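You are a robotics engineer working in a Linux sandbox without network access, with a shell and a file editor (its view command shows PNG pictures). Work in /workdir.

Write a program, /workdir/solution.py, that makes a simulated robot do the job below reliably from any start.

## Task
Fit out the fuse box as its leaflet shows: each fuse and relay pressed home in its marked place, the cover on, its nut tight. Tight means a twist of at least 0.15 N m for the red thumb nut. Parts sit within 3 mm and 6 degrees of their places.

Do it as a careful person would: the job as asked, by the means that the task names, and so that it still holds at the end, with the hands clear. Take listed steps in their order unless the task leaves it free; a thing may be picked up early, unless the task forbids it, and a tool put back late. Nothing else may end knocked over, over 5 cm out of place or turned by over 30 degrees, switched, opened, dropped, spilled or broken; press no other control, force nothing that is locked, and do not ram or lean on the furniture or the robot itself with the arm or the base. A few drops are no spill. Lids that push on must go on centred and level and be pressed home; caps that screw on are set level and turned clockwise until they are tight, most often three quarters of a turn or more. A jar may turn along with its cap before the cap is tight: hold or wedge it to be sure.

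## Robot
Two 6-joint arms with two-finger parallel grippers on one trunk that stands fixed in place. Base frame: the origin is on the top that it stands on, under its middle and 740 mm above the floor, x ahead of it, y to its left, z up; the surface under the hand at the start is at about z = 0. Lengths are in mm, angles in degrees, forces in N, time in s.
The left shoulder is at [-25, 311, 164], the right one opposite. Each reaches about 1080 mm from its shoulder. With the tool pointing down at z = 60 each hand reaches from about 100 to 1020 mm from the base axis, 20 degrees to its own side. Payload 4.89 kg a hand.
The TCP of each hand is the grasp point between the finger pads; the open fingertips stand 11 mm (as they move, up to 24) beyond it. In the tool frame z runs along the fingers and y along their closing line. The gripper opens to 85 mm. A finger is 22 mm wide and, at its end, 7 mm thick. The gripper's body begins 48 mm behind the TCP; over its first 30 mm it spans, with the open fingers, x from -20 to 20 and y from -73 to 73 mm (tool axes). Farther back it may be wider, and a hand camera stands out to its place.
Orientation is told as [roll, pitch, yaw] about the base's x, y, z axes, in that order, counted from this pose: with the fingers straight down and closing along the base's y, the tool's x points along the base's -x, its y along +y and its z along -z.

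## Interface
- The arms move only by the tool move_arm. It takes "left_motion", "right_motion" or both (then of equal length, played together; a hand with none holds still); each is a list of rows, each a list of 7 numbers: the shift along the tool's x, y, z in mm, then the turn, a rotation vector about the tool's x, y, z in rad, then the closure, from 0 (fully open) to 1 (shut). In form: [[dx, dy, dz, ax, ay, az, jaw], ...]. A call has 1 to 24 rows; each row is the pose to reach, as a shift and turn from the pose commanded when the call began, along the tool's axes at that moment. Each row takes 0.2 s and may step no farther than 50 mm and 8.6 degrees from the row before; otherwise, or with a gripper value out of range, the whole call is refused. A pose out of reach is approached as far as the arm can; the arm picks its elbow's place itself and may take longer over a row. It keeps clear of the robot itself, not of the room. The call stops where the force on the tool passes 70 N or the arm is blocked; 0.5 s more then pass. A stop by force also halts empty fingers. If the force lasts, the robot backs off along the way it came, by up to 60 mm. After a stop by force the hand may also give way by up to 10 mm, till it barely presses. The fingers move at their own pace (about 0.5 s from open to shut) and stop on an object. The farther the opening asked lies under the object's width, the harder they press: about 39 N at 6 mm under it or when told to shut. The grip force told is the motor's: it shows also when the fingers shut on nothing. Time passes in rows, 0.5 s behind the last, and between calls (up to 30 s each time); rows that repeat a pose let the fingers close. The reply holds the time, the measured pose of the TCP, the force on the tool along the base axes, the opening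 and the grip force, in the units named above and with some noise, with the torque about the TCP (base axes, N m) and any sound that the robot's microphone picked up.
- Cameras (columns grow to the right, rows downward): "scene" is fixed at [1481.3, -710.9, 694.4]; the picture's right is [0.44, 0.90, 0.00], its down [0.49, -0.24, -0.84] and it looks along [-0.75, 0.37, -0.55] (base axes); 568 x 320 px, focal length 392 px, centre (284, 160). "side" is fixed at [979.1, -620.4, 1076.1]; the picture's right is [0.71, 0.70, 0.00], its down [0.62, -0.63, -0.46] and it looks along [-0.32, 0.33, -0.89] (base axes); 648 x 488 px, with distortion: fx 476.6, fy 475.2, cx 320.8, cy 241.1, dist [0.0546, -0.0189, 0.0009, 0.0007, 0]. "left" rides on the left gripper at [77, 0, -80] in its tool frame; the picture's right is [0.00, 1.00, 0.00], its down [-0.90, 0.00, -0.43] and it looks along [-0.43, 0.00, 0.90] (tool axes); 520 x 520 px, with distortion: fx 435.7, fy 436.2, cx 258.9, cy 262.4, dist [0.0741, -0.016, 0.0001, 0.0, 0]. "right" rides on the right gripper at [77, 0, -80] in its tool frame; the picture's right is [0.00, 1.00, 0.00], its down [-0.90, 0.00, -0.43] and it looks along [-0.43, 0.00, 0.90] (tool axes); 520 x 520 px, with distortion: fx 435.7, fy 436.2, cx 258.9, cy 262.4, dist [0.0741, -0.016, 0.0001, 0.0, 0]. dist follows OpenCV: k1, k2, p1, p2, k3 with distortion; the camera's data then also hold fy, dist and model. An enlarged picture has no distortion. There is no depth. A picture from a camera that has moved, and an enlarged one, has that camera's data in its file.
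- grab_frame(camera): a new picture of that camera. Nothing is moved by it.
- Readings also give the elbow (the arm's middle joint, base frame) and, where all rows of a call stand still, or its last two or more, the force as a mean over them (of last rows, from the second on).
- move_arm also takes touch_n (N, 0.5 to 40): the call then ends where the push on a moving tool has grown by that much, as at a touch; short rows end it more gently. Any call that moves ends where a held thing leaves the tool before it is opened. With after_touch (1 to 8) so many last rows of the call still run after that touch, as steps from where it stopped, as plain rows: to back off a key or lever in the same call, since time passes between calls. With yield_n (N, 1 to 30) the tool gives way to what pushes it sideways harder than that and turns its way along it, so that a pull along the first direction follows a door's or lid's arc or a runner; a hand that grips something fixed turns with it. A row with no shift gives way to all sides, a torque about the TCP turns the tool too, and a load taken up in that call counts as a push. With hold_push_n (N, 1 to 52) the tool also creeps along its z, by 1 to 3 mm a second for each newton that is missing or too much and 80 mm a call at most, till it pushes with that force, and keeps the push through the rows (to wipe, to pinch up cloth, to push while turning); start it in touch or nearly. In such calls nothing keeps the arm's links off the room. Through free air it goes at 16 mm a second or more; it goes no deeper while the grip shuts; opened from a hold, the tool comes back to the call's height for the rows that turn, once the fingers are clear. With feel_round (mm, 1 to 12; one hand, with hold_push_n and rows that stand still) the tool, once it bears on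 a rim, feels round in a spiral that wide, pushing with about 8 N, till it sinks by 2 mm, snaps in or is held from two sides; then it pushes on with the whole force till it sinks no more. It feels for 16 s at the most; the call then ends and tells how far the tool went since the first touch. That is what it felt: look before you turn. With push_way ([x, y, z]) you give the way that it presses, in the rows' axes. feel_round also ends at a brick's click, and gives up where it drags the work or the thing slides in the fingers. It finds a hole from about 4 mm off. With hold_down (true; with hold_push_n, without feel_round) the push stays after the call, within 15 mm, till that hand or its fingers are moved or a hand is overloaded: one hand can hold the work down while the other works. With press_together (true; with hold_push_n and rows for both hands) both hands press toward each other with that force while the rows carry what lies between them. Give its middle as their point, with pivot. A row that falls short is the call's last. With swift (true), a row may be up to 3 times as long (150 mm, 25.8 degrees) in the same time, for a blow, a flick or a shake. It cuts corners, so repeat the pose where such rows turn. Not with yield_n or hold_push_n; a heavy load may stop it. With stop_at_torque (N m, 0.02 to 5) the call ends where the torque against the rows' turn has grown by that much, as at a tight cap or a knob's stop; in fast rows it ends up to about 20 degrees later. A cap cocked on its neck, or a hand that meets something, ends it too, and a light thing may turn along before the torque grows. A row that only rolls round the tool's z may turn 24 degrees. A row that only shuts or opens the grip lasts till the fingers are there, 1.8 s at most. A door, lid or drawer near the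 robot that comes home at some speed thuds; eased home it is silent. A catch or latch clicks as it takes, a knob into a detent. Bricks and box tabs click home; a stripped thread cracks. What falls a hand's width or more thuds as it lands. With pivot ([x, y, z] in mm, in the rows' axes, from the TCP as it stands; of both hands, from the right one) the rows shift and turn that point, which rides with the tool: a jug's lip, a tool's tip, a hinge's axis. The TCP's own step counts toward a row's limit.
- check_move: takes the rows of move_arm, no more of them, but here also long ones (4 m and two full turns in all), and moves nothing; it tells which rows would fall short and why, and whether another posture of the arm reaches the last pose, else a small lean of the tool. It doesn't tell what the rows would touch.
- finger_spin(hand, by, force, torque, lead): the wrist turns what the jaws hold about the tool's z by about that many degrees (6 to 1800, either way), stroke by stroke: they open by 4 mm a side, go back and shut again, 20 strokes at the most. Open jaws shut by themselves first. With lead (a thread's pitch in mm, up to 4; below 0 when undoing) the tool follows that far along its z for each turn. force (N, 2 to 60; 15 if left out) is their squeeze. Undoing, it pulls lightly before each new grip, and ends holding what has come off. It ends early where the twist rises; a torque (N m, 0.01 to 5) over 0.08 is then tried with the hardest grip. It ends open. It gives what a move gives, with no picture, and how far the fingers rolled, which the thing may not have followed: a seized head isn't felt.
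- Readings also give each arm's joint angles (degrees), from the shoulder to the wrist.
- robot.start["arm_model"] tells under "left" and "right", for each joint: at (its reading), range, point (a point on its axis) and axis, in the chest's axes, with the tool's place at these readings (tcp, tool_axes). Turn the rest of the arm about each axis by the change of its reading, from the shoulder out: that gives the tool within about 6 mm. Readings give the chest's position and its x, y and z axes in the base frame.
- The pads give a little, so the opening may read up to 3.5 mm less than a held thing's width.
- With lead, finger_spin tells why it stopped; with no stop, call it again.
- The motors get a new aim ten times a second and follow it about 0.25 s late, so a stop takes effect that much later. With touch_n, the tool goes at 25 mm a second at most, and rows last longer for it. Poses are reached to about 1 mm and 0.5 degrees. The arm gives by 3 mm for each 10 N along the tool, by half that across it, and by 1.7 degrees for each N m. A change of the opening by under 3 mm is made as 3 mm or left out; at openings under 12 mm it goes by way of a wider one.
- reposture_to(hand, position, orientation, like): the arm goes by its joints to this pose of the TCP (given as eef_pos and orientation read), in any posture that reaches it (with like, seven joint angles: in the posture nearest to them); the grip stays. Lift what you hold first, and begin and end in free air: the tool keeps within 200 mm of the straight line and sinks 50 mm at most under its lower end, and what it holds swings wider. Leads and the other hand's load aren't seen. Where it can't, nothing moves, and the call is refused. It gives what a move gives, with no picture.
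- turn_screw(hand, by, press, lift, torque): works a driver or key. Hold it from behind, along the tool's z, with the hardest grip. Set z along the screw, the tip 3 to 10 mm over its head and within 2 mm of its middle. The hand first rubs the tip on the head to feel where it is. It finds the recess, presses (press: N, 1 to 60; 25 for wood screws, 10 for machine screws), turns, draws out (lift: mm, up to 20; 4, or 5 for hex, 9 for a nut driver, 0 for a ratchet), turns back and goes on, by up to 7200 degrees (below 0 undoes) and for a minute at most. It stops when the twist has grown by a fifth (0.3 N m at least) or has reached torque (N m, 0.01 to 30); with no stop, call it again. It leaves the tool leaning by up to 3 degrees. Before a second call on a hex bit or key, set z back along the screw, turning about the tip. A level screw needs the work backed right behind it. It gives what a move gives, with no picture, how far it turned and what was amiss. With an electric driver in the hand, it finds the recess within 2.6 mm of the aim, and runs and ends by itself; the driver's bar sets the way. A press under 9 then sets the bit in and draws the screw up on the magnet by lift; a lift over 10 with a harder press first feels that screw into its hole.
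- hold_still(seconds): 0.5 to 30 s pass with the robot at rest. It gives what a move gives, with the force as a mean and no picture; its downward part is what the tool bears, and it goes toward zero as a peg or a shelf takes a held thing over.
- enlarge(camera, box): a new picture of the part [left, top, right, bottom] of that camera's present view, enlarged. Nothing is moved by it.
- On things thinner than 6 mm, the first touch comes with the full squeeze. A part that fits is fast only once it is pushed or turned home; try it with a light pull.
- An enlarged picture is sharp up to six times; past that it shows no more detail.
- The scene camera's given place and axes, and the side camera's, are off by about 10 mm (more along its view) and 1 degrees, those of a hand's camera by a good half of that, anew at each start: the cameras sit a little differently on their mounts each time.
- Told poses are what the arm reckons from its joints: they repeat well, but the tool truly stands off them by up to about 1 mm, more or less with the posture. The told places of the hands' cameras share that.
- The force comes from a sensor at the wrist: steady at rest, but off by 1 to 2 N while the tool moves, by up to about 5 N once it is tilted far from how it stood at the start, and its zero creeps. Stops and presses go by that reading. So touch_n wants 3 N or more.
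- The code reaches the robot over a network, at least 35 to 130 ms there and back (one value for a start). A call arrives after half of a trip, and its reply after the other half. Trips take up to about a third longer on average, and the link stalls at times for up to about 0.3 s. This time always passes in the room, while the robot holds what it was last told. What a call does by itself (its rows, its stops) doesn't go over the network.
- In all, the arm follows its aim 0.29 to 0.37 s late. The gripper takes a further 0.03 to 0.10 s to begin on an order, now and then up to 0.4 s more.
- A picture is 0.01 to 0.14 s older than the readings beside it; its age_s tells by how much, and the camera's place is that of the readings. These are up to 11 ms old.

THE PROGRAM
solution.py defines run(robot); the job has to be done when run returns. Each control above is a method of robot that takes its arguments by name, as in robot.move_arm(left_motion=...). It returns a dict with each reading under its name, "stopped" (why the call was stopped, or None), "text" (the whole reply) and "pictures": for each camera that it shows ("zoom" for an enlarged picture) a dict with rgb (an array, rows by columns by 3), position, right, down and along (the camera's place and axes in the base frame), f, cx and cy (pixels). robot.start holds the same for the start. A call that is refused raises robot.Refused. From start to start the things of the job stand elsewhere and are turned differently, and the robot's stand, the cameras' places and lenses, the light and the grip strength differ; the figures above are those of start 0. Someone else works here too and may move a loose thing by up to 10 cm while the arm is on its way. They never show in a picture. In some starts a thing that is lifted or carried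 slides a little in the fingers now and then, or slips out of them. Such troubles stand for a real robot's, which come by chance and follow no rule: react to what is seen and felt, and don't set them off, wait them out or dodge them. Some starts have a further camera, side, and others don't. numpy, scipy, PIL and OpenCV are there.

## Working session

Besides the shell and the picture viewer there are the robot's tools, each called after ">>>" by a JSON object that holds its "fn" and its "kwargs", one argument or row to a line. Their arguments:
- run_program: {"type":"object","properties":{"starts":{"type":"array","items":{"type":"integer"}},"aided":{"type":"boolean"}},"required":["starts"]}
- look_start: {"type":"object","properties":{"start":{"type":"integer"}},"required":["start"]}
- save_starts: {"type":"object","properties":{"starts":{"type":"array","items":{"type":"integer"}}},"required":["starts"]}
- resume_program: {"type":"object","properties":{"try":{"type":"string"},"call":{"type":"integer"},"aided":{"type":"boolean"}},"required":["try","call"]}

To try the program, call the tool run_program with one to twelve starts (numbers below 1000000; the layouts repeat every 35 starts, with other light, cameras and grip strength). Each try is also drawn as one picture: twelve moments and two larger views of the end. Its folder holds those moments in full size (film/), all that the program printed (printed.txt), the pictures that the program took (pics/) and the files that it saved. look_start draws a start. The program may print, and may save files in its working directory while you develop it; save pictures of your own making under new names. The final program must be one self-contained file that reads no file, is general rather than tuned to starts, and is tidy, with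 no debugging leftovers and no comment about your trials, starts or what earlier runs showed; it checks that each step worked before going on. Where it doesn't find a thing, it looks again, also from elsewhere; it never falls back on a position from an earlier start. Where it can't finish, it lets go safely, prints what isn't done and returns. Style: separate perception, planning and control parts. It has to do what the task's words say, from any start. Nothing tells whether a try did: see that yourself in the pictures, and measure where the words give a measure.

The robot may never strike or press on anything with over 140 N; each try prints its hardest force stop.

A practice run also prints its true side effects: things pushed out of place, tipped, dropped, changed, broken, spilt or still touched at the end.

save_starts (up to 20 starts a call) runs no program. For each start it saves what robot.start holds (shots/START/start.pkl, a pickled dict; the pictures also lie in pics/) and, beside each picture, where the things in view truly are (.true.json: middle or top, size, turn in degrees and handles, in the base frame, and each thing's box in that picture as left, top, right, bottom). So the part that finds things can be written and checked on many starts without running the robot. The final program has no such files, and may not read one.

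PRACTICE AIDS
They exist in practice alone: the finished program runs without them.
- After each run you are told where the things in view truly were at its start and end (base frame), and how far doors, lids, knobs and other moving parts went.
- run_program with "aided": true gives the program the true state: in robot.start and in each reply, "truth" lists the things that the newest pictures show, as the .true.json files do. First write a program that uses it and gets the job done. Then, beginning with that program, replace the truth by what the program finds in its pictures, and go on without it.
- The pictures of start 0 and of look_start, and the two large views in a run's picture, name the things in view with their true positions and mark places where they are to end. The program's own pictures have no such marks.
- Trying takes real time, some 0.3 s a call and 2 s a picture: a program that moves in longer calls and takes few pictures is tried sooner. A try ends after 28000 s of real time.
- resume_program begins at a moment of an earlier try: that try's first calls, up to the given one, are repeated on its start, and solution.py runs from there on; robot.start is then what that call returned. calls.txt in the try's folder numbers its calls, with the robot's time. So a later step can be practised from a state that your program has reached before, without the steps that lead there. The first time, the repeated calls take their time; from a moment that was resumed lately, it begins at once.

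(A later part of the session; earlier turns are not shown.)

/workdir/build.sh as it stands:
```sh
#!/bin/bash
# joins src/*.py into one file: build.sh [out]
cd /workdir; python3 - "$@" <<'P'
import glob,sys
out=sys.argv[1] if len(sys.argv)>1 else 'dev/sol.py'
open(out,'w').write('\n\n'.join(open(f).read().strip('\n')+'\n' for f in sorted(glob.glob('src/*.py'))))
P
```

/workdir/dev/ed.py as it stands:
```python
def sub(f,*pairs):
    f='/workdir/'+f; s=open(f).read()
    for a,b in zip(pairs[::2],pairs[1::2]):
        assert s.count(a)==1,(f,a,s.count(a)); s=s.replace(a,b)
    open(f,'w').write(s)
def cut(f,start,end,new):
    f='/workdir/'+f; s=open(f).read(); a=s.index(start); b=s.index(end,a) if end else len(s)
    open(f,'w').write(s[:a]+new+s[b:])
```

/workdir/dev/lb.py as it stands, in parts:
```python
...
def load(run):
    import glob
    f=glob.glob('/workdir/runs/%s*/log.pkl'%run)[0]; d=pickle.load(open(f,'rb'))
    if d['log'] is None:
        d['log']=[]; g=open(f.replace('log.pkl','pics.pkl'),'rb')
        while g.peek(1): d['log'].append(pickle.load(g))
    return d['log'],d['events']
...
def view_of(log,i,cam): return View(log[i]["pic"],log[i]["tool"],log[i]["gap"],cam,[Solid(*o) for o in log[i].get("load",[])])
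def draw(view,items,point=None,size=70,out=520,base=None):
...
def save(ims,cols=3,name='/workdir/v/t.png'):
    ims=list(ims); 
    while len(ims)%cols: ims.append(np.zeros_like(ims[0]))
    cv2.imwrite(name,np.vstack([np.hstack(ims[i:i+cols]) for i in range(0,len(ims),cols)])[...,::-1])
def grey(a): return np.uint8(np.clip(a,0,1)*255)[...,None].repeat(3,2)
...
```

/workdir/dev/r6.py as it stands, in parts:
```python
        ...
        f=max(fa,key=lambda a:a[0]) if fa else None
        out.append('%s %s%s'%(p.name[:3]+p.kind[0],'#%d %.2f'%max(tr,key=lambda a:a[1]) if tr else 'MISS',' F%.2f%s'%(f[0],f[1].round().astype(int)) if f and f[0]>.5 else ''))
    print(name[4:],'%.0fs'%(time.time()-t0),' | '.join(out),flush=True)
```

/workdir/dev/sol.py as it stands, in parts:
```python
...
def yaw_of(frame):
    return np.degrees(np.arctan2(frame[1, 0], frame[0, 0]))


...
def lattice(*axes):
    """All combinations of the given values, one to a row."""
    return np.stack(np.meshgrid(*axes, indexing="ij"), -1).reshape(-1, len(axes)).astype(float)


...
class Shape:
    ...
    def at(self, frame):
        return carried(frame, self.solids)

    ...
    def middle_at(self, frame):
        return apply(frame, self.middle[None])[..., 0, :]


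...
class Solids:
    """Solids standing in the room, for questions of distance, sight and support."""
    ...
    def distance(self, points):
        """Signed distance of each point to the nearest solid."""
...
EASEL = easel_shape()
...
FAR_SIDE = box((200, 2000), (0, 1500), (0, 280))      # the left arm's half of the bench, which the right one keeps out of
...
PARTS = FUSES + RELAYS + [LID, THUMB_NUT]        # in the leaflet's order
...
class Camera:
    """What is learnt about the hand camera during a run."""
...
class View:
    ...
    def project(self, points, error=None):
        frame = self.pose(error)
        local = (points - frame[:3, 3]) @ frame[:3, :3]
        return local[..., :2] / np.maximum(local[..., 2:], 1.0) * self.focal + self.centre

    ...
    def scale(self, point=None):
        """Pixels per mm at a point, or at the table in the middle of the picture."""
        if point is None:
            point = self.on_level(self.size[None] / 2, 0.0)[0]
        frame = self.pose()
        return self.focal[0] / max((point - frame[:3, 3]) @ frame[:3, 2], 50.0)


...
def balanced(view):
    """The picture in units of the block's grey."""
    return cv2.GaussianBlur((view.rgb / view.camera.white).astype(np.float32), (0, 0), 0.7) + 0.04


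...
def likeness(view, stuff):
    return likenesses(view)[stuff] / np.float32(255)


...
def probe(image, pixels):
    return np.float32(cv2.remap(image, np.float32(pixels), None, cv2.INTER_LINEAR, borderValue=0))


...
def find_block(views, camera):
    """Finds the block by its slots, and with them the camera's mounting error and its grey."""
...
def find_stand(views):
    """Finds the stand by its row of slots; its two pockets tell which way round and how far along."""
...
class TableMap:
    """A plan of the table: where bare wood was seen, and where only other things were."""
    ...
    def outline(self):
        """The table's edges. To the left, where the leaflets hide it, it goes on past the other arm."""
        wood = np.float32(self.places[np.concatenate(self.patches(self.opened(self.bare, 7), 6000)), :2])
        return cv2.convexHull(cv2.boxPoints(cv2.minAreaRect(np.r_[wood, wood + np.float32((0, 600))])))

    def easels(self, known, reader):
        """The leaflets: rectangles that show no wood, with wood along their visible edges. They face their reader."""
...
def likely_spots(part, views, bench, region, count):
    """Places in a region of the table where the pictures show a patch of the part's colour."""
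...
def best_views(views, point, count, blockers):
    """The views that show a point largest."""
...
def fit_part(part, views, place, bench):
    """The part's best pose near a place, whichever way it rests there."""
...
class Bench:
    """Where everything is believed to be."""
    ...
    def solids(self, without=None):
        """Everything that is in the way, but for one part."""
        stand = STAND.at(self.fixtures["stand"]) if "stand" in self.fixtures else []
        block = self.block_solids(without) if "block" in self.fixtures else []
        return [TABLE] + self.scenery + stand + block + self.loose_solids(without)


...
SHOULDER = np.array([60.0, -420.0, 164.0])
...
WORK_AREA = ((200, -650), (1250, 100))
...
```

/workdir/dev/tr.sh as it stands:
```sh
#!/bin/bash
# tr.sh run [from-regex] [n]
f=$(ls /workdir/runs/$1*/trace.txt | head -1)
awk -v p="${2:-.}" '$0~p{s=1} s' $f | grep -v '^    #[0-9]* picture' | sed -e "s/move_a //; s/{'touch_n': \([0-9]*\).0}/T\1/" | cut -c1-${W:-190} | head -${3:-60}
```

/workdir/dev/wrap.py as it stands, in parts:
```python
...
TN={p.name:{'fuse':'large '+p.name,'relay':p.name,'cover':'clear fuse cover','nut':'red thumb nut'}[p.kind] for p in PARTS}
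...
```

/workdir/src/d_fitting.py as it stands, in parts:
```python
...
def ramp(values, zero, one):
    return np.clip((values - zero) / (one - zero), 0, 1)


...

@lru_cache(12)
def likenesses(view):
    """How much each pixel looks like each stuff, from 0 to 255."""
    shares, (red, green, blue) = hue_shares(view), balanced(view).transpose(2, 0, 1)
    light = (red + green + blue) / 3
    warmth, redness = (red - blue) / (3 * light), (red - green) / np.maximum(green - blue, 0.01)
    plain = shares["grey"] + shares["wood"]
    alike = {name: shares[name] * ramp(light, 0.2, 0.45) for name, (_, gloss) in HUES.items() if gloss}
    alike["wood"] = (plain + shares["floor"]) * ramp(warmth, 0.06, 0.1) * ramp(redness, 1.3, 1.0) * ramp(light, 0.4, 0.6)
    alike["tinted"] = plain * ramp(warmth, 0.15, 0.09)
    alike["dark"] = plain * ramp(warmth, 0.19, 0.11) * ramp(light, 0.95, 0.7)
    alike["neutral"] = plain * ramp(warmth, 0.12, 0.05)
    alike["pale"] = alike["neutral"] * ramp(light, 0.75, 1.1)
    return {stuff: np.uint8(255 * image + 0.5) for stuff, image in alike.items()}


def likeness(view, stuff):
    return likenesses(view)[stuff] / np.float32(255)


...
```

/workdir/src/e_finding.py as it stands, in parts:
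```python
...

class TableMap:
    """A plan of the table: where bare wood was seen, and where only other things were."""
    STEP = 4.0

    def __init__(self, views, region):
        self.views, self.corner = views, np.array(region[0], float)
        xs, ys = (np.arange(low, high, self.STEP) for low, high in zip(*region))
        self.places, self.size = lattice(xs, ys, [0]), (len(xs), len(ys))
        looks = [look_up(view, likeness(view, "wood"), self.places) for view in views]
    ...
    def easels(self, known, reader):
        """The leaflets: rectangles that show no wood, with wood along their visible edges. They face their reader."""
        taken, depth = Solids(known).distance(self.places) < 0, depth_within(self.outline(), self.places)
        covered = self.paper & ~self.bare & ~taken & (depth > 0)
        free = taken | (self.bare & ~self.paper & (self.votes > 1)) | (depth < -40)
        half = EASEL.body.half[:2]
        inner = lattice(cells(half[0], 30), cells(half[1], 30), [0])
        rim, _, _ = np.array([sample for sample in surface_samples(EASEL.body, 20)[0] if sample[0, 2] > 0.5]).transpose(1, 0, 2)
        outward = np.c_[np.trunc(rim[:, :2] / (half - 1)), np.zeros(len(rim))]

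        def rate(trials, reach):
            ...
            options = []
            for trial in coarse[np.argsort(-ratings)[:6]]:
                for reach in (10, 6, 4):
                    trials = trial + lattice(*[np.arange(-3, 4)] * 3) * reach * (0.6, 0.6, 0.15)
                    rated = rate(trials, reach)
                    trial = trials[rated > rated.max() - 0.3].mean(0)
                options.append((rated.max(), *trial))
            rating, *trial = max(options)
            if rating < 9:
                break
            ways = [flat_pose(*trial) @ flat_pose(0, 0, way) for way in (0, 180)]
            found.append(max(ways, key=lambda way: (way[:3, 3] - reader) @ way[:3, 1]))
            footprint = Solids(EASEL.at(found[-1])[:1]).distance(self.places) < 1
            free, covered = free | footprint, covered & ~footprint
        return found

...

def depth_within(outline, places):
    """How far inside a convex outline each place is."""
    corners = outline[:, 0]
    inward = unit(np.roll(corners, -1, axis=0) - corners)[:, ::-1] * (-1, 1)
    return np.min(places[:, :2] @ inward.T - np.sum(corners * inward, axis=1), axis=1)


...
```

```bash
cd /workdir && grep -h "^survey" runs/027_start{27,26,47}/trace.txt | sed 's/array//g' | cut -c1-600; cat > dev/r18.py <<'E'
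exec(open('/workdir/dev/lb.py').read())
def nine(run):
    import glob
    d=glob.glob('/workdir/runs/%s*/'%run)[0]
    if os.path.exists(d+'pics.pkl'):
        g=open(d+'pics.pkl','rb'); return [pickle.load(g) for _ in range(9)]
    return load(run)[0][:9]
if __name__=='__main__':
  log=nine(sys.argv[1]); cam=Camera(); V=[view_of(log,i,cam) for i in range(9)]
  b=find_block(V,cam); s=find_stand(V); print(cam.white)
  B=Bench(); B.fixtures=dict(block=b,stand=s); M=TableMap(V,WORK_AREA)
  Es=M.easels(B.solids()[1:],SHOULDER); print([(e[:2,3],yaw_of(e)) for e in Es])
  ims=[draw(v,[(EASEL.at(e)[:1],(255,0,0)) for e in Es],out=360) for v in V]
  m=np.dstack([M.bare.reshape(M.size),M.paper.reshape(M.size),(M.sight.sum(0)>0).reshape(M.size)])[::-1,::-1]
  ims+=[cv2.resize(np.uint8(m)*255,(360,360),interpolation=0)]+[draw(V[i],[],out=360,base=grey(likeness(V[i],'wood'))) for i in (1,2)]
  save(ims,4)
E
python3 dev/r18.py 027_start27
```

```text
survey 130s cam [-2.3  8.3 -8.1  0.1  0.9  0.4] block [ 859.7 -234.1] -0.06 ([860.0, -235.0], 0.0) stand [ 647.  -313.7] 0.02 ([648.0, -315.0], 0.0) scenery [(([520.,  37.]), -90, ([210.,  96.])), (([ 946., -246.]), 0, ([210.,  96.]))] [('model boat leaflet', [519.0, 30.0], -90.0), ('fuse box leaflet', [854.0, -37.0], 0.0)]
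survey 183s cam [ 4.9  0.4 -4.9 -0.3 -0.5  0.1] block [ 792.2 -397.2] 91.62 ([792.0, -397.0], 92.0) stand [ 598.  -365.7] 0.06 ([598.0, -365.0], 0.0) scenery [(([472., -15.]), -90, ([210.,  96.])), (([ 298., -372.]), 90, ([106.,  18.]))] [('model boat leaflet', [469.0, -20.0], -90.0), ('fuse box leaflet', [820.0, -81.0], 0.0), ('diesel filter leaflet', [840.0, 131.0], 180.0)]
survey 79s cam [ 1.5 -1.5  5.8 -0.1  0.1  0.1] block [ 816.8 -420.1] 162.63 ([815.0, -421.0], 163.0) stand [ 599.3 -363.8] -0.08 ([598.0, -365.0], 0.0) scenery [(([473., -15.]), -90, ([210.,  96.])), (([826., -73.]), 0, ([210.,  96.])), (([ 298., -368.]), 90, ([106.,  14.]))] [('model boat leaflet', [469.0, -20.0], -90.0), ('fuse box leaflet', [820.0, -81.0], 0.0)]
[103.5  98.   99. ]
[(array([854.8, -31.2]), np.float64(0.5999999999999999)), (array([520. ,  37.4]), np.float64(-90.30000000000003)), (array([ 946. , -246.4]), np.float64(0.0))]
```

View /workdir/v/t.png

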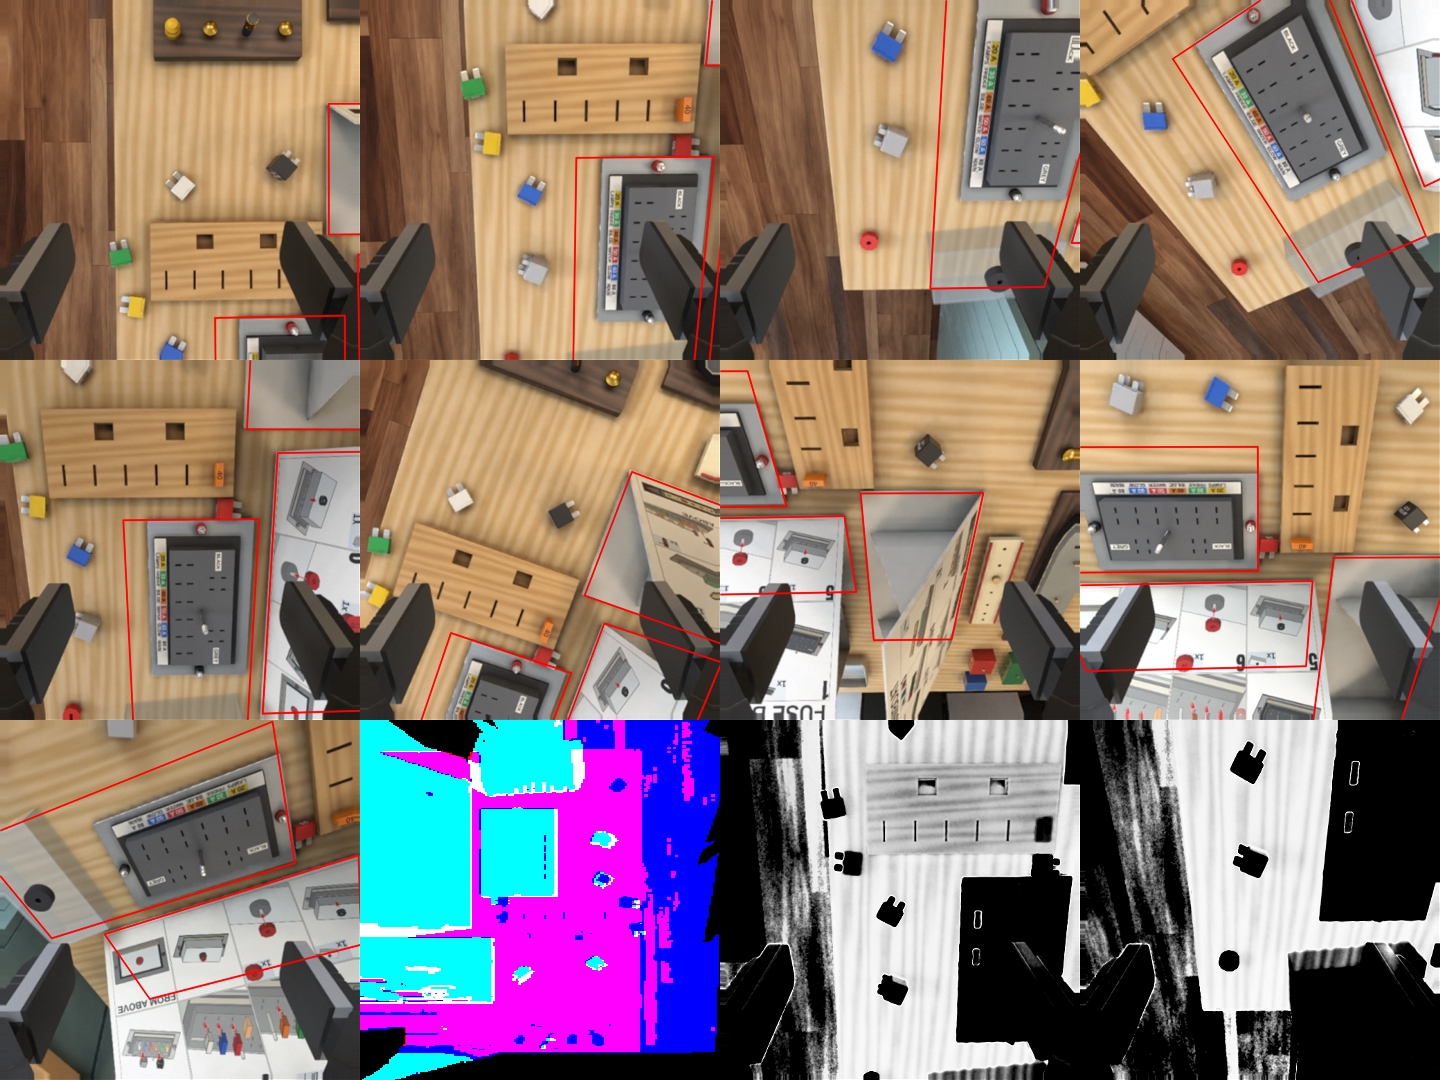

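```bash
cd /workdir && python3 - <<'E'
exec(open('dev/ed.py').read())
sub('src/e_finding.py','taken, depth = Solids(known).distance(self.places) < 0,','taken, depth = Solids(known).distance(self.places) < 1,')
E
cat > dev/r19.py <<'E'
exec(open('/workdir/dev/r18.py').read().split("if __name__")[0])
import glob
src=open(_f).read()
a=src.index('class TableMap'); b=src.index('def depth_within')
exec(src[a:b].replace("            if rating < 9:","            R.append((round(rating,1),np.round(trial)))\n            if rating < 9:"))
runs=[d.split('/')[-1] for d in sorted(glob.glob('/workdir/runs/02[2-9]*')) if os.path.exists(d+'/log.pkl')]
for run in runs[int(sys.argv[1])::2]:
    log=nine(run); cam=Camera(); V=[view_of(log,i,cam) for i in range(9)]
    b=find_block(V,cam); s=find_stand(V); R=[]
    B=Bench(); B.fixtures=dict(block=b,stand=s); M=TableMap(V,WORK_AREA)
    Es=M.easels(B.solids()[1:],SHOULDER); print(run,' '.join('%.1f%s'%(r,t.astype(int)) for r,t in R),flush=True)
E
(python3 dev/r19.py 0 > /tmp/a0.txt 2>&1 &  python3 dev/r19.py 1 > /tmp/a1.txt 2>&1; wait); sort /tmp/a0.txt /tmp/a1.txt
```

```text
022_start10 26.6[879 -23  -1] 22.9[519  36  90] 1.6[1203  227   50]
022_start5 32.1[520  38  90] 30.2[871 -24  -1] 2.0[514 233  23]
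022_start6 25.9[893 -29   0] 21.1[520  34  90] 2.2[831 235  23]
022_start7 27.4[824 -78   1] 22.1[467 -18  90] 4.0[831 112   1]
022_start8 30.4[874 -75   0] 27.1[521 -13  90] 4.0[882 116   1]
022_start9 32.8[925 -34   2] 28.8[519  35  91] 5.0[888 199   4]
023_start10 27.8[877 -24   0] 23.1[520  36  91] 2.0[873 182   5]
023_start11 31.1[878 -29   0] 18.8[520  34  90] 2.0[889 168   2]
023_start12 27.0[472 -20  90] 26.7[826 -78   0] 4.0[828 119   0]
023_start13 40.8[520 -14  90] 25.9[872 -74   0] 4.0[753 228  90]
023_start14 31.4[520  36  90] 30.3[875 -21   0] 2.9[329 143  91]
023_start6 25.8[892 -28  -1] 20.4[520  34  90] 2.0[881 169   2]
024_start15 30.0[880 -26   0] 21.5[522  34  91] 2.0[876 174   3]
024_start16 34.7[472 -15  90] 27.0[859 -78   1] 3.9[752 242  83]
024_start17 25.6[899 -33   1] 20.2[518  36  91] 3.0[865 171   8]
024_start18 29.1[878 -24   0] 18.9[522  37  91] 2.0[880 173   3]
025_start19 30.6[874 -33   1] 24.8[521  34  91] 2.0[869 190   9]
025_start20 29.6[519  37  91] 26.7[878 -22   0] 2.0[881 173   2]
025_start21 30.9[523  32  90] 30.2[878 -24   1] 2.0[887 205   6]
025_start22 30.1[874 -26   0] 21.3[519  34  91] 2.0[880 172   3]
026_start18 29.0[878 -24   0] 18.6[522  40  90] 2.0[880 173   3]
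026_start24 30.3[876 -22   0] 23.0[520  36  90] 1.9[1038  210  142]
027_start15 29.1[879 -26   0] 21.6[521  35  91] 2.0[880 172   3]
027_start16 36.7[472 -12  90] 24.8[859 -78   0] 3.9[750 244  84]
027_start17 25.8[899 -33   2] 20.5[519  34  90] 3.0[862 173   9]
027_start23 33.8[520  38  90] 30.6[866 -26   0] 2.0[248 223 151]
027_start25 32.6[875 -24   0] 31.8[520  36  90] 3.1[208 224 159]
027_start26 27.6[472 -15  90] 26.3[827 -76  -1] 4.3[835 116  -1]
027_start27 29.0[855 -31   1] 23.1[520  37  90] 4.4[1244 -247    0]
027_start47 34.1[473 -15  90] 26.1[826 -73   0] 4.0[827 125   1]
027_start49 33.8[522  34  91] 30.9[878 -22   0] 2.5[330 137  92]
027_start80 29.6[870 -25   0] 26.2[520  36  90] 2.5[1258 -348   -7]
```

```bash
cd /workdir && W=200 dev/tr.sh 027_start26 . 24 | grep -E "black|find|follow"; W=200 dev/tr.sh 027_start26 "== black" 50
```

```text
  find e0 68s missing ['black relay']
  follow_up e1 9
  find e2 3s missing ['black relay']
  find e3 4s missing ['black relay']
  find e4 4s missing ['black relay']
  follow_up e5 18
  find e6 4s missing ['black relay']
  find e7 6s missing ['black relay']
  find e8 6s missing ['black relay']
  follow_up e9 27
  find e10 5s missing ['black relay']
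  find e11 5s missing ['black relay']
  find e12 5s missing ['black relay']
== black relay
  follow_up e62 9
  find e63 6s missing ['black relay']
  find e64 8s missing ['black relay']
  find e65 6s missing ['black relay']
  follow_up e66 18
  find e67 7s missing ['black relay']
  find e68 5s missing ['black relay']
  find e69 6s missing ['black relay']
  follow_up e70 27
  found black relay 0.75 [1021.2 -306.9   91. ] err [618.2  53.1  71.5] yaw 45.0 tilt 0.0/90
  find e71 5s missing []
 grasp e72 ('lean 23', array([-4.2,  0. , 31.8]), 27.8) 0.4s
  refit e73 0.40 moved 8.4/5.2 err [610.   54.8  71.5] yaw 45.0 tilt 0.0/90
  !! SETBACK it isn't where it was
  find e74 2s missing ['black relay']
  follow_up e75 2
  find e76 2s missing ['black relay']
  find e77 2s missing ['black relay']
  find e78 2s missing ['black relay']
  follow_up e79 11
  find e80 8s missing ['black relay']
  find e81 7s missing ['black relay']
  find e82 6s missing ['black relay']
  follow_up e83 20
  find e84 6s missing ['black relay']
  find e85 7s missing ['black relay']
  find e86 6s missing ['black relay']
  follow_up e87 29
  find e88 5s missing ['black relay']
  find e89 4s missing ['black relay']
  find e90 4s missing ['black relay']
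  find e91 1s missing ['black relay']
  => False 244s [403.0, -360.0, 14.0]
== grey relay
 grasp e92 ('lean 22', array([17.9,  0. , 17.2]), 27.8) 1.0s
  refit e93 1.47 moved 2.1/0.1 err [-0.1  0.5  0. ] yaw -0.5 tilt 90.0/90
 goal e94 (1, array([-25.,  92.,  29.])) 0.4s
  slots due 0 seen None
  check e95 True stand [ 598.  -365.7] 0.06 ([598.0, -365.0], 0.0)
    #609 T4 [590.7, -273.7, 46.4] [0.3, 67.2, 0.1] F [-1.3, 0.3, 1.2] gap 28.1 the force
  touch at +0.6 [-0.5  0. ]
 grasp e96 ('lean 0', array([ 0. ,  0. , 31.8]), 27.8) 0.5s
  refit e97 1.24 moved 1.3/0.2 err [-1.2 -0.5 -0.5] yaw 0.3 tilt 0.0/0
 goal e98 (0, array([40., 22., 34.])) 0.1s
  slots due 6 seen (8, 0.3)
  check e99 True block [ 792.4 -396.5] 91.69 ([792.0, -397.0], 92.0)
    #630 T4 [769.3, -356.8, 76.2] [0.0, 0.3, 2.1] F [-1.0, 0.3, 0.1] gap 28.1 the force
  touch at +9.7 [-0.1  0.4]
    #631 {'hold_push_n': 26, 'feel_round': 4} [768.1, -357.0, 66.3] [-0.1, 0.5, 1.5] F [0.5, -0.1, 0.5] gap 28.1 it sank and bears again, or is held from [-1.0, 0.0, -9.4] snap
```

```bash
cd /workdir && cat > dev/r20.py <<'E'
exec(open('/workdir/dev/r18.py').read().split("if __name__")[0])
log=nine(sys.argv[1]); p=PN[sys.argv[2]]; c=np.array(eval(sys.argv[3]),float); cam=Camera(); V=[view_of(log,i,cam) for i in range(9)]
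b=find_block(V,cam); s=find_stand(V); print(cam.white)
B=Bench(); B.fixtures=dict(block=b,stand=s); M=TableMap(V,WORK_AREA); B.outline=M.outline()
B.scenery=[o for f in M.easels(B.solids()[1:],SHOULDER) for o in EASEL.at(f)]+[FAR_SIDE]
spots=likely_spots(p,V,B,WORK_AREA,40); print([(k,x) for k,x in enumerate(spots) if norm(x[:2]-c[:2])<30],len(spots)); print(spots[:14].round().tolist())
print(fit_part(p,V,c,B))
W=best_views(V,c,4,Solids([])); print([V.index(v) for v in W])
save([draw(v,[],c,130,330) for v in W]+[draw(v,[],c,130,330,grey(likeness(v,p.shape.body.stuff))) for v in W],len(W))
for v in W: print(probe(balanced(v),v.project(c[None]+lattice([-6,6],[-6,6],[0]))[None])[0].round(2).tolist())
E
python3 dev/r20.py 027_start26 "black relay" 403,-360,26
```

```text
[62. 60. 58.]
[(19, array([ 416., -362.,   26.]))] 27
[[1040.0, -302.0, 26.0], [788.0, -302.0, 41.0], [748.0, -482.0, 41.0], [736.0, -358.0, 30.0], [740.0, -438.0, 41.0], [740.0, -410.0, 41.0], [740.0, -314.0, 41.0], [812.0, -306.0, 41.0], [1104.0, -246.0, 26.0], [800.0, -490.0, 41.0], [1096.0, -178.0, 26.0], [1104.0, -314.0, 26.0], [1104.0, -34.0, 26.0], [1100.0, -86.0, 26.0]]
None
[5, 0]
[[1.309999942779541, 1.2899999618530273, 1.2300000190734863], [3.630000114440918, 3.7200000286102295, 3.7100000381469727], [1.2300000190734863, 1.2100000381469727, 1.159999966621399], [1.1799999475479126, 1.159999966621399, 1.100000023841858]]
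[[1.0, 0.949999988079071, 0.8899999856948853], [1.75, 1.4700000286102295, 1.0800000429153442], [0.949999988079071, 0.9100000262260437, 0.8500000238418579], [0.9599999785423279, 0.9100000262260437, 0.8500000238418579]]
```

View /workdir/v/t.png

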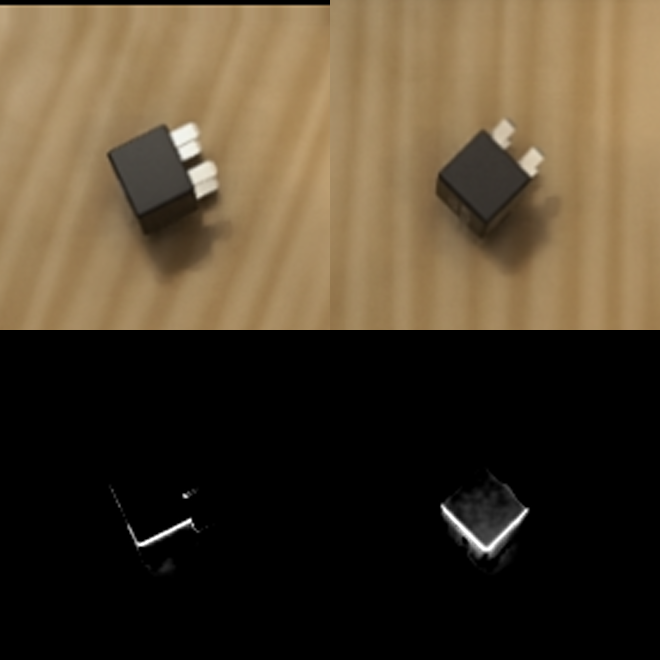

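```bash
cd /workdir && python3 - <<'E'
exec(open('dev/ed.py').read())
sub('src/d_fitting.py','''    plain = shares["grey"] + shares["wood"]
''','''    plain = shares["grey"] + shares["wood"]
    surroundings = cv2.morphologyEx(light, cv2.MORPH_CLOSE, np.ones([2 * int(25 * view.scale()) + 1] * 2))
''',
'''* ramp(light, 0.95, 0.7)''','''* np.maximum(ramp(light, 0.95, 0.7), ramp(light / surroundings, 0.65, 0.45))''')
E
cat > dev/r21.py <<'E'
exec(open('/workdir/dev/r18.py').read().split("if __name__")[0])
import glob
if sys.argv[1]=='old':
    src=open(_f).read(); a=src.index('@lru_cache(12)\ndef likenesses'); b=src.index('def likeness(view')
    exec(src[a:b].replace('np.maximum(ramp(light, 0.95, 0.7), ramp(light / surroundings, 0.65, 0.45))','ramp(light, 0.95, 0.7)'))
names=sys.argv[2].split(',')
for run in sys.argv[3:]:
    log=nine(run); cam=Camera(); V=[view_of(log,i,cam) for i in range(9)]
    T=pickle.load(open(glob.glob('/workdir/runs/%s*/log.pkl'%run)[0],'rb'))['events'][0]['truth']
    b=find_block(V,cam); s=find_stand(V)
    B=Bench(); B.fixtures=dict(block=b,stand=s); M=TableMap(V,WORK_AREA); B.outline=M.outline()
    B.scenery=[o for f in M.easels(B.solids()[1:],SHOULDER) for o in EASEL.at(f)]+[FAR_SIDE]
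    out=[]; allc={p.name:np.array(T[TN[p.name]]['centre'])[:2] for p in PARTS if TN[p.name] in T}
    for p in map(PN.get,names):
        c=allc[p.name]; spots=likely_spots(p,V,B,WORK_AREA,12 if p.kind!='nut' else 4)
        S=[fit_part(p,V,x,B) for x in spots]
        tr=[(k,x.rating) for k,x in enumerate(S) if x and norm(p.shape.middle_at(x.frame)[:2]-c)<12]
        fa=[(x.rating,p.shape.middle_at(x.frame)) for x in S if x and norm(p.shape.middle_at(x.frame)[:2]-c)>20]
        f=max(fa,key=lambda a:a[0]) if fa else None
        who=f and [n[:5] for n,q in allc.items() if norm(f[1][:2]-q)<20]
        out.append('%s %s%s'%(p.name[:3],'#%d %.2f'%max(tr,key=lambda a:a[1]) if tr else 'MISS',' F%.2f%s'%(f[0],who or f[1].round().astype(int)) if f and f[0]>.5 else ''))
    print(run[4:],int(cam.white[1]),' | '.join(out),flush=True)
E
R="027_start26 027_start15 027_start47 027_start27 027_start17 027_start16 027_start49 025_start19 022_start5 026_start18 027_start80 027_start23"
(python3 dev/r21.py old "black relay" $R > /tmp/a0.txt 2>&1 &  python3 dev/r21.py new "black relay" $R > /tmp/a1.txt 2>&1; wait); paste -d'\t' /tmp/a0.txt /tmp/a1.txt
```

```text
start26 60 bla MISS F0.60[1114 -237   14]	start26 60 bla #1 1.22 F0.60[1114 -237   14]
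start15 77 bla MISS F0.62[1154  -70   14]	start15 77 bla #0 1.27 F0.63[ 949 -302   18]
start47 129 bla #0 1.41 F0.60[ 722 -368   29]	start47 129 bla #0 1.41 F0.60[ 722 -368   29]
start27 98 bla #0 1.21 F0.84[1107 -241   24]	start27 98 bla #0 1.27 F0.81[1107 -241   24]
start17 101 bla #0 1.24 F0.82[1123 -241   24]	start17 101 bla #0 1.25 F0.82[1123 -241   24]
start16 97 bla #0 1.10 F0.72[650 -30  14]	start16 97 bla #0 1.17 F0.72[650 -30  14]
start49 110 bla #0 1.25 F0.75[1122 -276   24]	start49 110 bla #0 1.26 F0.75[1121 -276   24]
start19 85 bla #0 1.08 F0.62[1163 -211   14]	start19 85 bla #0 1.29 F0.62[1163 -211   14]
start5 108 bla #0 1.30 F0.75[ 918 -399   39]	start5 108 bla #0 1.35 F0.73[ 918 -399   39]
start18 106 bla #0 1.09 F0.63[ 303 -411   14]	start18 106 bla #0 1.10 F0.63[ 303 -411   14]
start80 87 bla #0 1.30 F0.87[1159 -112   19]	start80 87 bla #0 1.33 F0.66[1160 -121   24]
start23 87 bla #0 1.08 F0.84[1163 -149   24]	start23 87 bla #0 1.18 F0.78[1162 -148   24]
```

```bash
cd /workdir && echo "--15"; W=170 dev/tr.sh 027_start15 "== cover" 48 | grep -v -E "slots due|check e"; echo "--17"; W=200 dev/tr.sh 027_start17 "== blue" 40 | grep -B7 -A6 "arm was stopped"; echo "--47";  W=200 dev/tr.sh 027_start47 "== thumb" 40 | grep -v -E "slots due"
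```

```text
--15
== cover
 grasp e69 ('lean 30', array([-2.5,  9.2, 79.9]), 36.0) 0.6s
  refit e70 1.45 moved 1.2/0.9 err [ 0.9 -0.3 -0.5] yaw 1.0 tilt 0.0/0
 goal e71 (0, array([ 0.,  0., 15.])) 0.1s
    #352 T4 [859.1, -242.5, 121.3] [-0.4, -30.0, 98.7] F [0.4, 0.8, 1.0] gap 34.9 the force
  touch at +26.4 [0.4 0.9]
    #353 {'hold_push_n': 12, 'feel_round': 4} [858.9, -241.1, 94.0] [0.1, -30.3, 99.2] F [0.7, 0.3, 1.0] gap 34.9 it sank and bears again, or is held from [-0.1, 1.2, -26
    #354 {'hold_push_n': 20} [859.0, -241.2, 93.8] [0.2, -30.6, 99.1] F [-3.6, 1.9, 17.4] gap 34.9 
  close_cover [ 0.2  2.1 -1.2]
  => True 1s [857.0, -233.0, 48.0]
  locate e73 11s 2 block [ 855.7 -233.5] -6.37 ([857.0, -233.0], -7.0)
  home cover False 0.90
== cover
 grasp e74 ('lean 0', array([ 0. , -0. , 77.4]), 36.0) 2.7s
  refit e75 0.77 moved 2.1/4.0 err [ 0.2 -2.   0.5] yaw -4.4 tilt 0.0/0
 goal e76 (0, array([ 0.,  0., 15.])) 0.1s
    #373 T4 [855.7, -233.1, 113.3] [0.0, 0.1, 173.6] F [1.5, 0.4, 0.4] gap 36.0 the force
  touch at +19.9 [0.4 0.3]
    #374 {'hold_push_n': 12, 'feel_round': 4} [856.5, -231.0, 112.9] [0.2, 0.3, 173.9] F [0.4, -1.1, 0.4] gap 36.0 it sank and bears again, or is held from [0.7, 2.3, -0.
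  !! SETBACK it didn't go down over the block
 goal e78 (1, array([ 0.,  0., 18.])) 0.5s
    #381 T4 [648.8, -315.1, 97.4] [0.1, 0.2, 90.2] F [0.7, 0.4, 0.7] gap 35.6 the force
  touch at +1.0 [0.7 0.1]
  locate e80 8s 2 block [ 855.8 -232.9] -6.35 ([857.0, -233.0], -7.0)
 grasp e81 ('lean 0', array([ 0. ,  0. , 77.4]), 36.0) 3.0s
  refit e82 0.92 moved 0.5/6.0 err [-0.9 -1.1 -0.5] yaw -2.0 tilt 0.0/0
 goal e83 (0, array([ 0.,  0., 15.])) 0.1s
    #403 T4 [856.4, -232.6, 111.3] [-0.1, -0.2, 38.2] F [1.1, 0.3, -0.1] gap 35.1 the force
  touch at +19.3 [-0.  -0.2]
    #404 {'hold_push_n': 12, 'feel_round': 4} [856.2, -232.8, 91.2] [0.1, -0.7, 37.1] F [0.7, 0.2, 0.8] gap 34.9 it sank and bears again, or is held from [-0.2, -0.3, -20
    #405 {'hold_push_n': 20} [856.4, -232.8, 91.2] [0.0, -0.9, 37.2] F [-5.0, -0.7, 18.3] gap 34.9 
  close_cover [ 0.1 -0.4 -0.8]
  => True 15s [857.0, -233.0, 48.0]
== thumb nut
 grasp e85 ('lean 0', array([ 0. ,  0. , 28.6]), 27.4) 0.9s
  refit e86 1.51 moved 1.1/0.0 err [ 0.5 -0.  -0.5] yaw 60.4 tilt 0.0/0
 goal e87 (0, array([ 0.,  0., 81.])) 0.2s
    #420 T4 [856.3, -232.2, 120.3] [-0.1, -0.2, 23.6] F [1.9, 0.9, 1.0] gap 28.0 the force
  touch at +10.9 [0.3 0.6]
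    #421 {'hold_push_n': 6, 'feel_round': 3} [857.3, -232.4, 115.5] [0.5, -0.3, 23.6] F [0.5, 0.6, 1.0] gap 28.0 it sank and bears again, or is held from [1.1, 0.0, -4.7]
  set_nut [1.3 0.4 6.1]
    #428 finger {'by': 720, 'force': 20, 'torque': 0.25, 'lead': 1.0} [855.9, -232.9, 106.3] [0.0, 0.1, -131.4] F [1.4, 0.2, 0.0] gap 41.2  720.0
--17
 goal e53 (1, array([ 26.5, -60. ,  18. ])) 0.4s
  slots due 3 seen (4, 3.0)
  check e54 True stand [ 646.1 -314.5] 0.25 ([648.0, -315.0], 0.0)
      SLID #249 [-4.4 -0.2 25.1] -> [-25.3   0.4  33.1] at [672.6, -395.9, 59.0] t 502.2
    #249 T6 [672.6, -395.9, 59.0] [0.3, 67.5, -89.4] F [3.0, -0.7, 2.8] gap 0.0 the held thing left the tool; the comman
  !! SETBACK it slipped out of the fingers
    #250 {} [672.5, -395.8, 78.1] [0.4, 67.3, -89.4] F [3.1, -0.3, -0.9] gap 0.0 the held thing left the tool; the comman
  !! SETBACK the arm was stopped on its way: stopped in row 3 (right hand): the held thing left the tool; the commanded pose is now the measured one
  locate e55 0s 2 stand [ 645.4 -315.5] 0.09 ([648.0, -315.0], 0.0)
  found blue fuse 1.18 [ 671.2 -375.3   29. ] err [-1.8 -0.3 -0. ] yaw 0.3 tilt 0.0/0
  find e56 1s missing []
 grasp e57 ('lean 0', array([ 0. ,  0. , 29.9]), 9.2) 0.9s
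  refit e58 1.46 moved 2.7/0.4 err [ 0.8  0.5 -0. ] yaw -0.1 tilt 0.0/0
 goal e59 (0, array([ 40.5, -24. ,  34. ])) 0.1s
--47
== thumb nut
 grasp e91 ('lean 15', array([-7.7, -4.5, 30.7]), 27.4) 4.8s
  refit e92 1.43 moved 0.8/0.0 err [ 2.2  0.1 -0.5] yaw 14.0 tilt 0.0/0
 goal e93 (1, array([-25.,   0.,  18.])) 0.6s
  check e94 True stand [ 599.3 -363.8] -0.08 ([598.0, -364.0], 0.0)
    #438 T4 [566.5, -368.0, 48.8] [-0.3, -14.7, 30.0] F [-0.4, 0.4, 0.8] gap 26.8 the force
  touch at -0.1 [0.3 0.4]
 grasp e95 ('lean 0', array([ 0. , -0. , 28.6]), 27.4) 0.9s
  refit e96 1.43 moved 1.1/0.0 err [ 2.4  0.3 -0.5] yaw 14.9 tilt 0.0/0
 goal e97 (0, array([ 0.,  0., 81.])) 0.2s
  check e98 True block [ 817.1 -419.4] 162.73 ([815.0, -421.0], 163.0)
    #455 T4 [816.9, -419.4, 120.4] [0.2, -0.3, 57.5] F [-1.2, 0.4, 0.6] gap 28.1 the force
  touch at +10.2 [-0.1  0. ]
    #456 {'hold_push_n': 6, 'feel_round': 3} [814.7, -419.5, 114.9] [-0.4, -0.5, 60.3] F [8.3, 1.1, 8.4] gap 28.1  [-2.0, 0.1, -1.0]
  !! SETBACK it didn't go over the stud
      TRUTH #458 fuse block [814.0, -421.0, 47.0] 163.0 -> [808.0, -421.0, 47.0] 163.0 0 tcp [811.5, -419.0, 151.9] t 914.4
      TRUTH #458 clear fuse cover [815.0, -421.0, 48.0] 163.0 -> [809.0, -421.0, 48.0] 163.0 0 tcp [811.5, -419.0, 151.9] t 914.4
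      TRUTH #458 large yellow fuse [885.0, -418.0, 39.0] -17.0 -> [880.0, -418.0, 39.0] -17.0 0 tcp [811.5, -419.0, 151.9] t 914.4
      TRUTH #458 large green fuse [860.0, -410.0, 39.0] -17.0 -> [854.0, -410.0, 39.0] -17.0 0 tcp [811.5, -419.0, 151.9] t 914.4
      TRUTH #458 large orange fuse [834.0, -402.0, 39.0] -17.0 -> [828.0, -402.0, 39.0] -17.0 0 tcp [811.5, -419.0, 151.9] t 914.4
      TRUTH #458 large red fuse [808.0, -394.0, 39.0] 163.0 -> [803.0, -393.0, 39.0] 163.0 0 tcp [811.5, -419.0, 151.9] t 914.4
      TRUTH #458 large blue fuse [782.0, -386.0, 39.0] -17.0 -> [777.0, -386.0, 39.0] -17.0 0 tcp [811.5, -419.0, 151.9] t 914.4
      TRUTH #458 large white fuse [756.0, -378.0, 39.0] -17.0 -> [751.0, -378.0, 39.0] -17.0 0 tcp [811.5, -419.0, 151.9] t 914.4
      TRUTH #458 black relay [845.0, -454.0, 42.0] 163.0 -> [840.0, -454.0, 42.0] 163.0 0 tcp [811.5, -419.0, 151.9] t 914.4
      TRUTH #458 grey relay [769.0, -430.0, 42.0] -17.0 -> [763.0, -430.0, 42.0] -17.0 0 tcp [811.5, -419.0, 151.9] t 914.4
  locate e99 11s 2 block [ 810.4 -419.3] 162.70 ([808.0, -421.0], 163.0)
 goal e100 (0, array([ 0.,  0., 81.])) 0.2s
  check e101 True block [ 810.4 -419.3] 162.70 ([808.0, -421.0], 163.0)
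    #468 T4 [810.1, -419.2, 119.5] [0.1, 0.0, 57.4] F [-1.6, 0.6, 0.8] gap 28.1 the force
  touch at +9.3 [-0.3  0.1]
    #469 {'hold_push_n': 6, 'feel_round': 3} [809.7, -419.0, 115.1] [0.4, -0.1, 57.4] F [0.6, 0.0, 0.6] gap 28.1 it sank and bears again, or is held from [-0.6, 0.1, -4.5]
  set_nut [-0.7  0.3  4.9]
    #476 finger {'by': 720, 'force': 20, 'torque': 0.25, 'lead': 1.0} [808.2, -421.0, 106.1] [0.2, -0.8, -145.7] F [0.0, 0.4, -0.1] gap 41.1  720.0
    #477 finger {'by': 720, 'force': 20, 'torque': 0.25, 'lead': 1.0} [808.8, -420.4, 104.8] [-0.6, -0.9, -145.2] F [0.1, 0.7, -0.2] gap 40.8  720.0
    #478 finger {'by': 720, 'force': 20, 'torque': 0.25, 'lead': 1.0} [807.3, -420.0, 104.7] [-0.5, 0.0, -144.8] F [-0.1, -0.2, 0.0] gap 40.8  720.0
    #479 finger {'by': 720, 'force': 20, 'torque': 0.25, 'lead': 1.0} [808.1, -420.3, 104.9] [0.6, 0.5, 15.3] F [-0.3, 0.2, 0.2] gap 40.8 the twist at the wrist rose to the torque asked for 8.0
  => True 19s [807.0, -420.0, 88.0]
calls 481 pictures 63 cpu 164
SUM ['slide', "thu:didn't go over the"]
```

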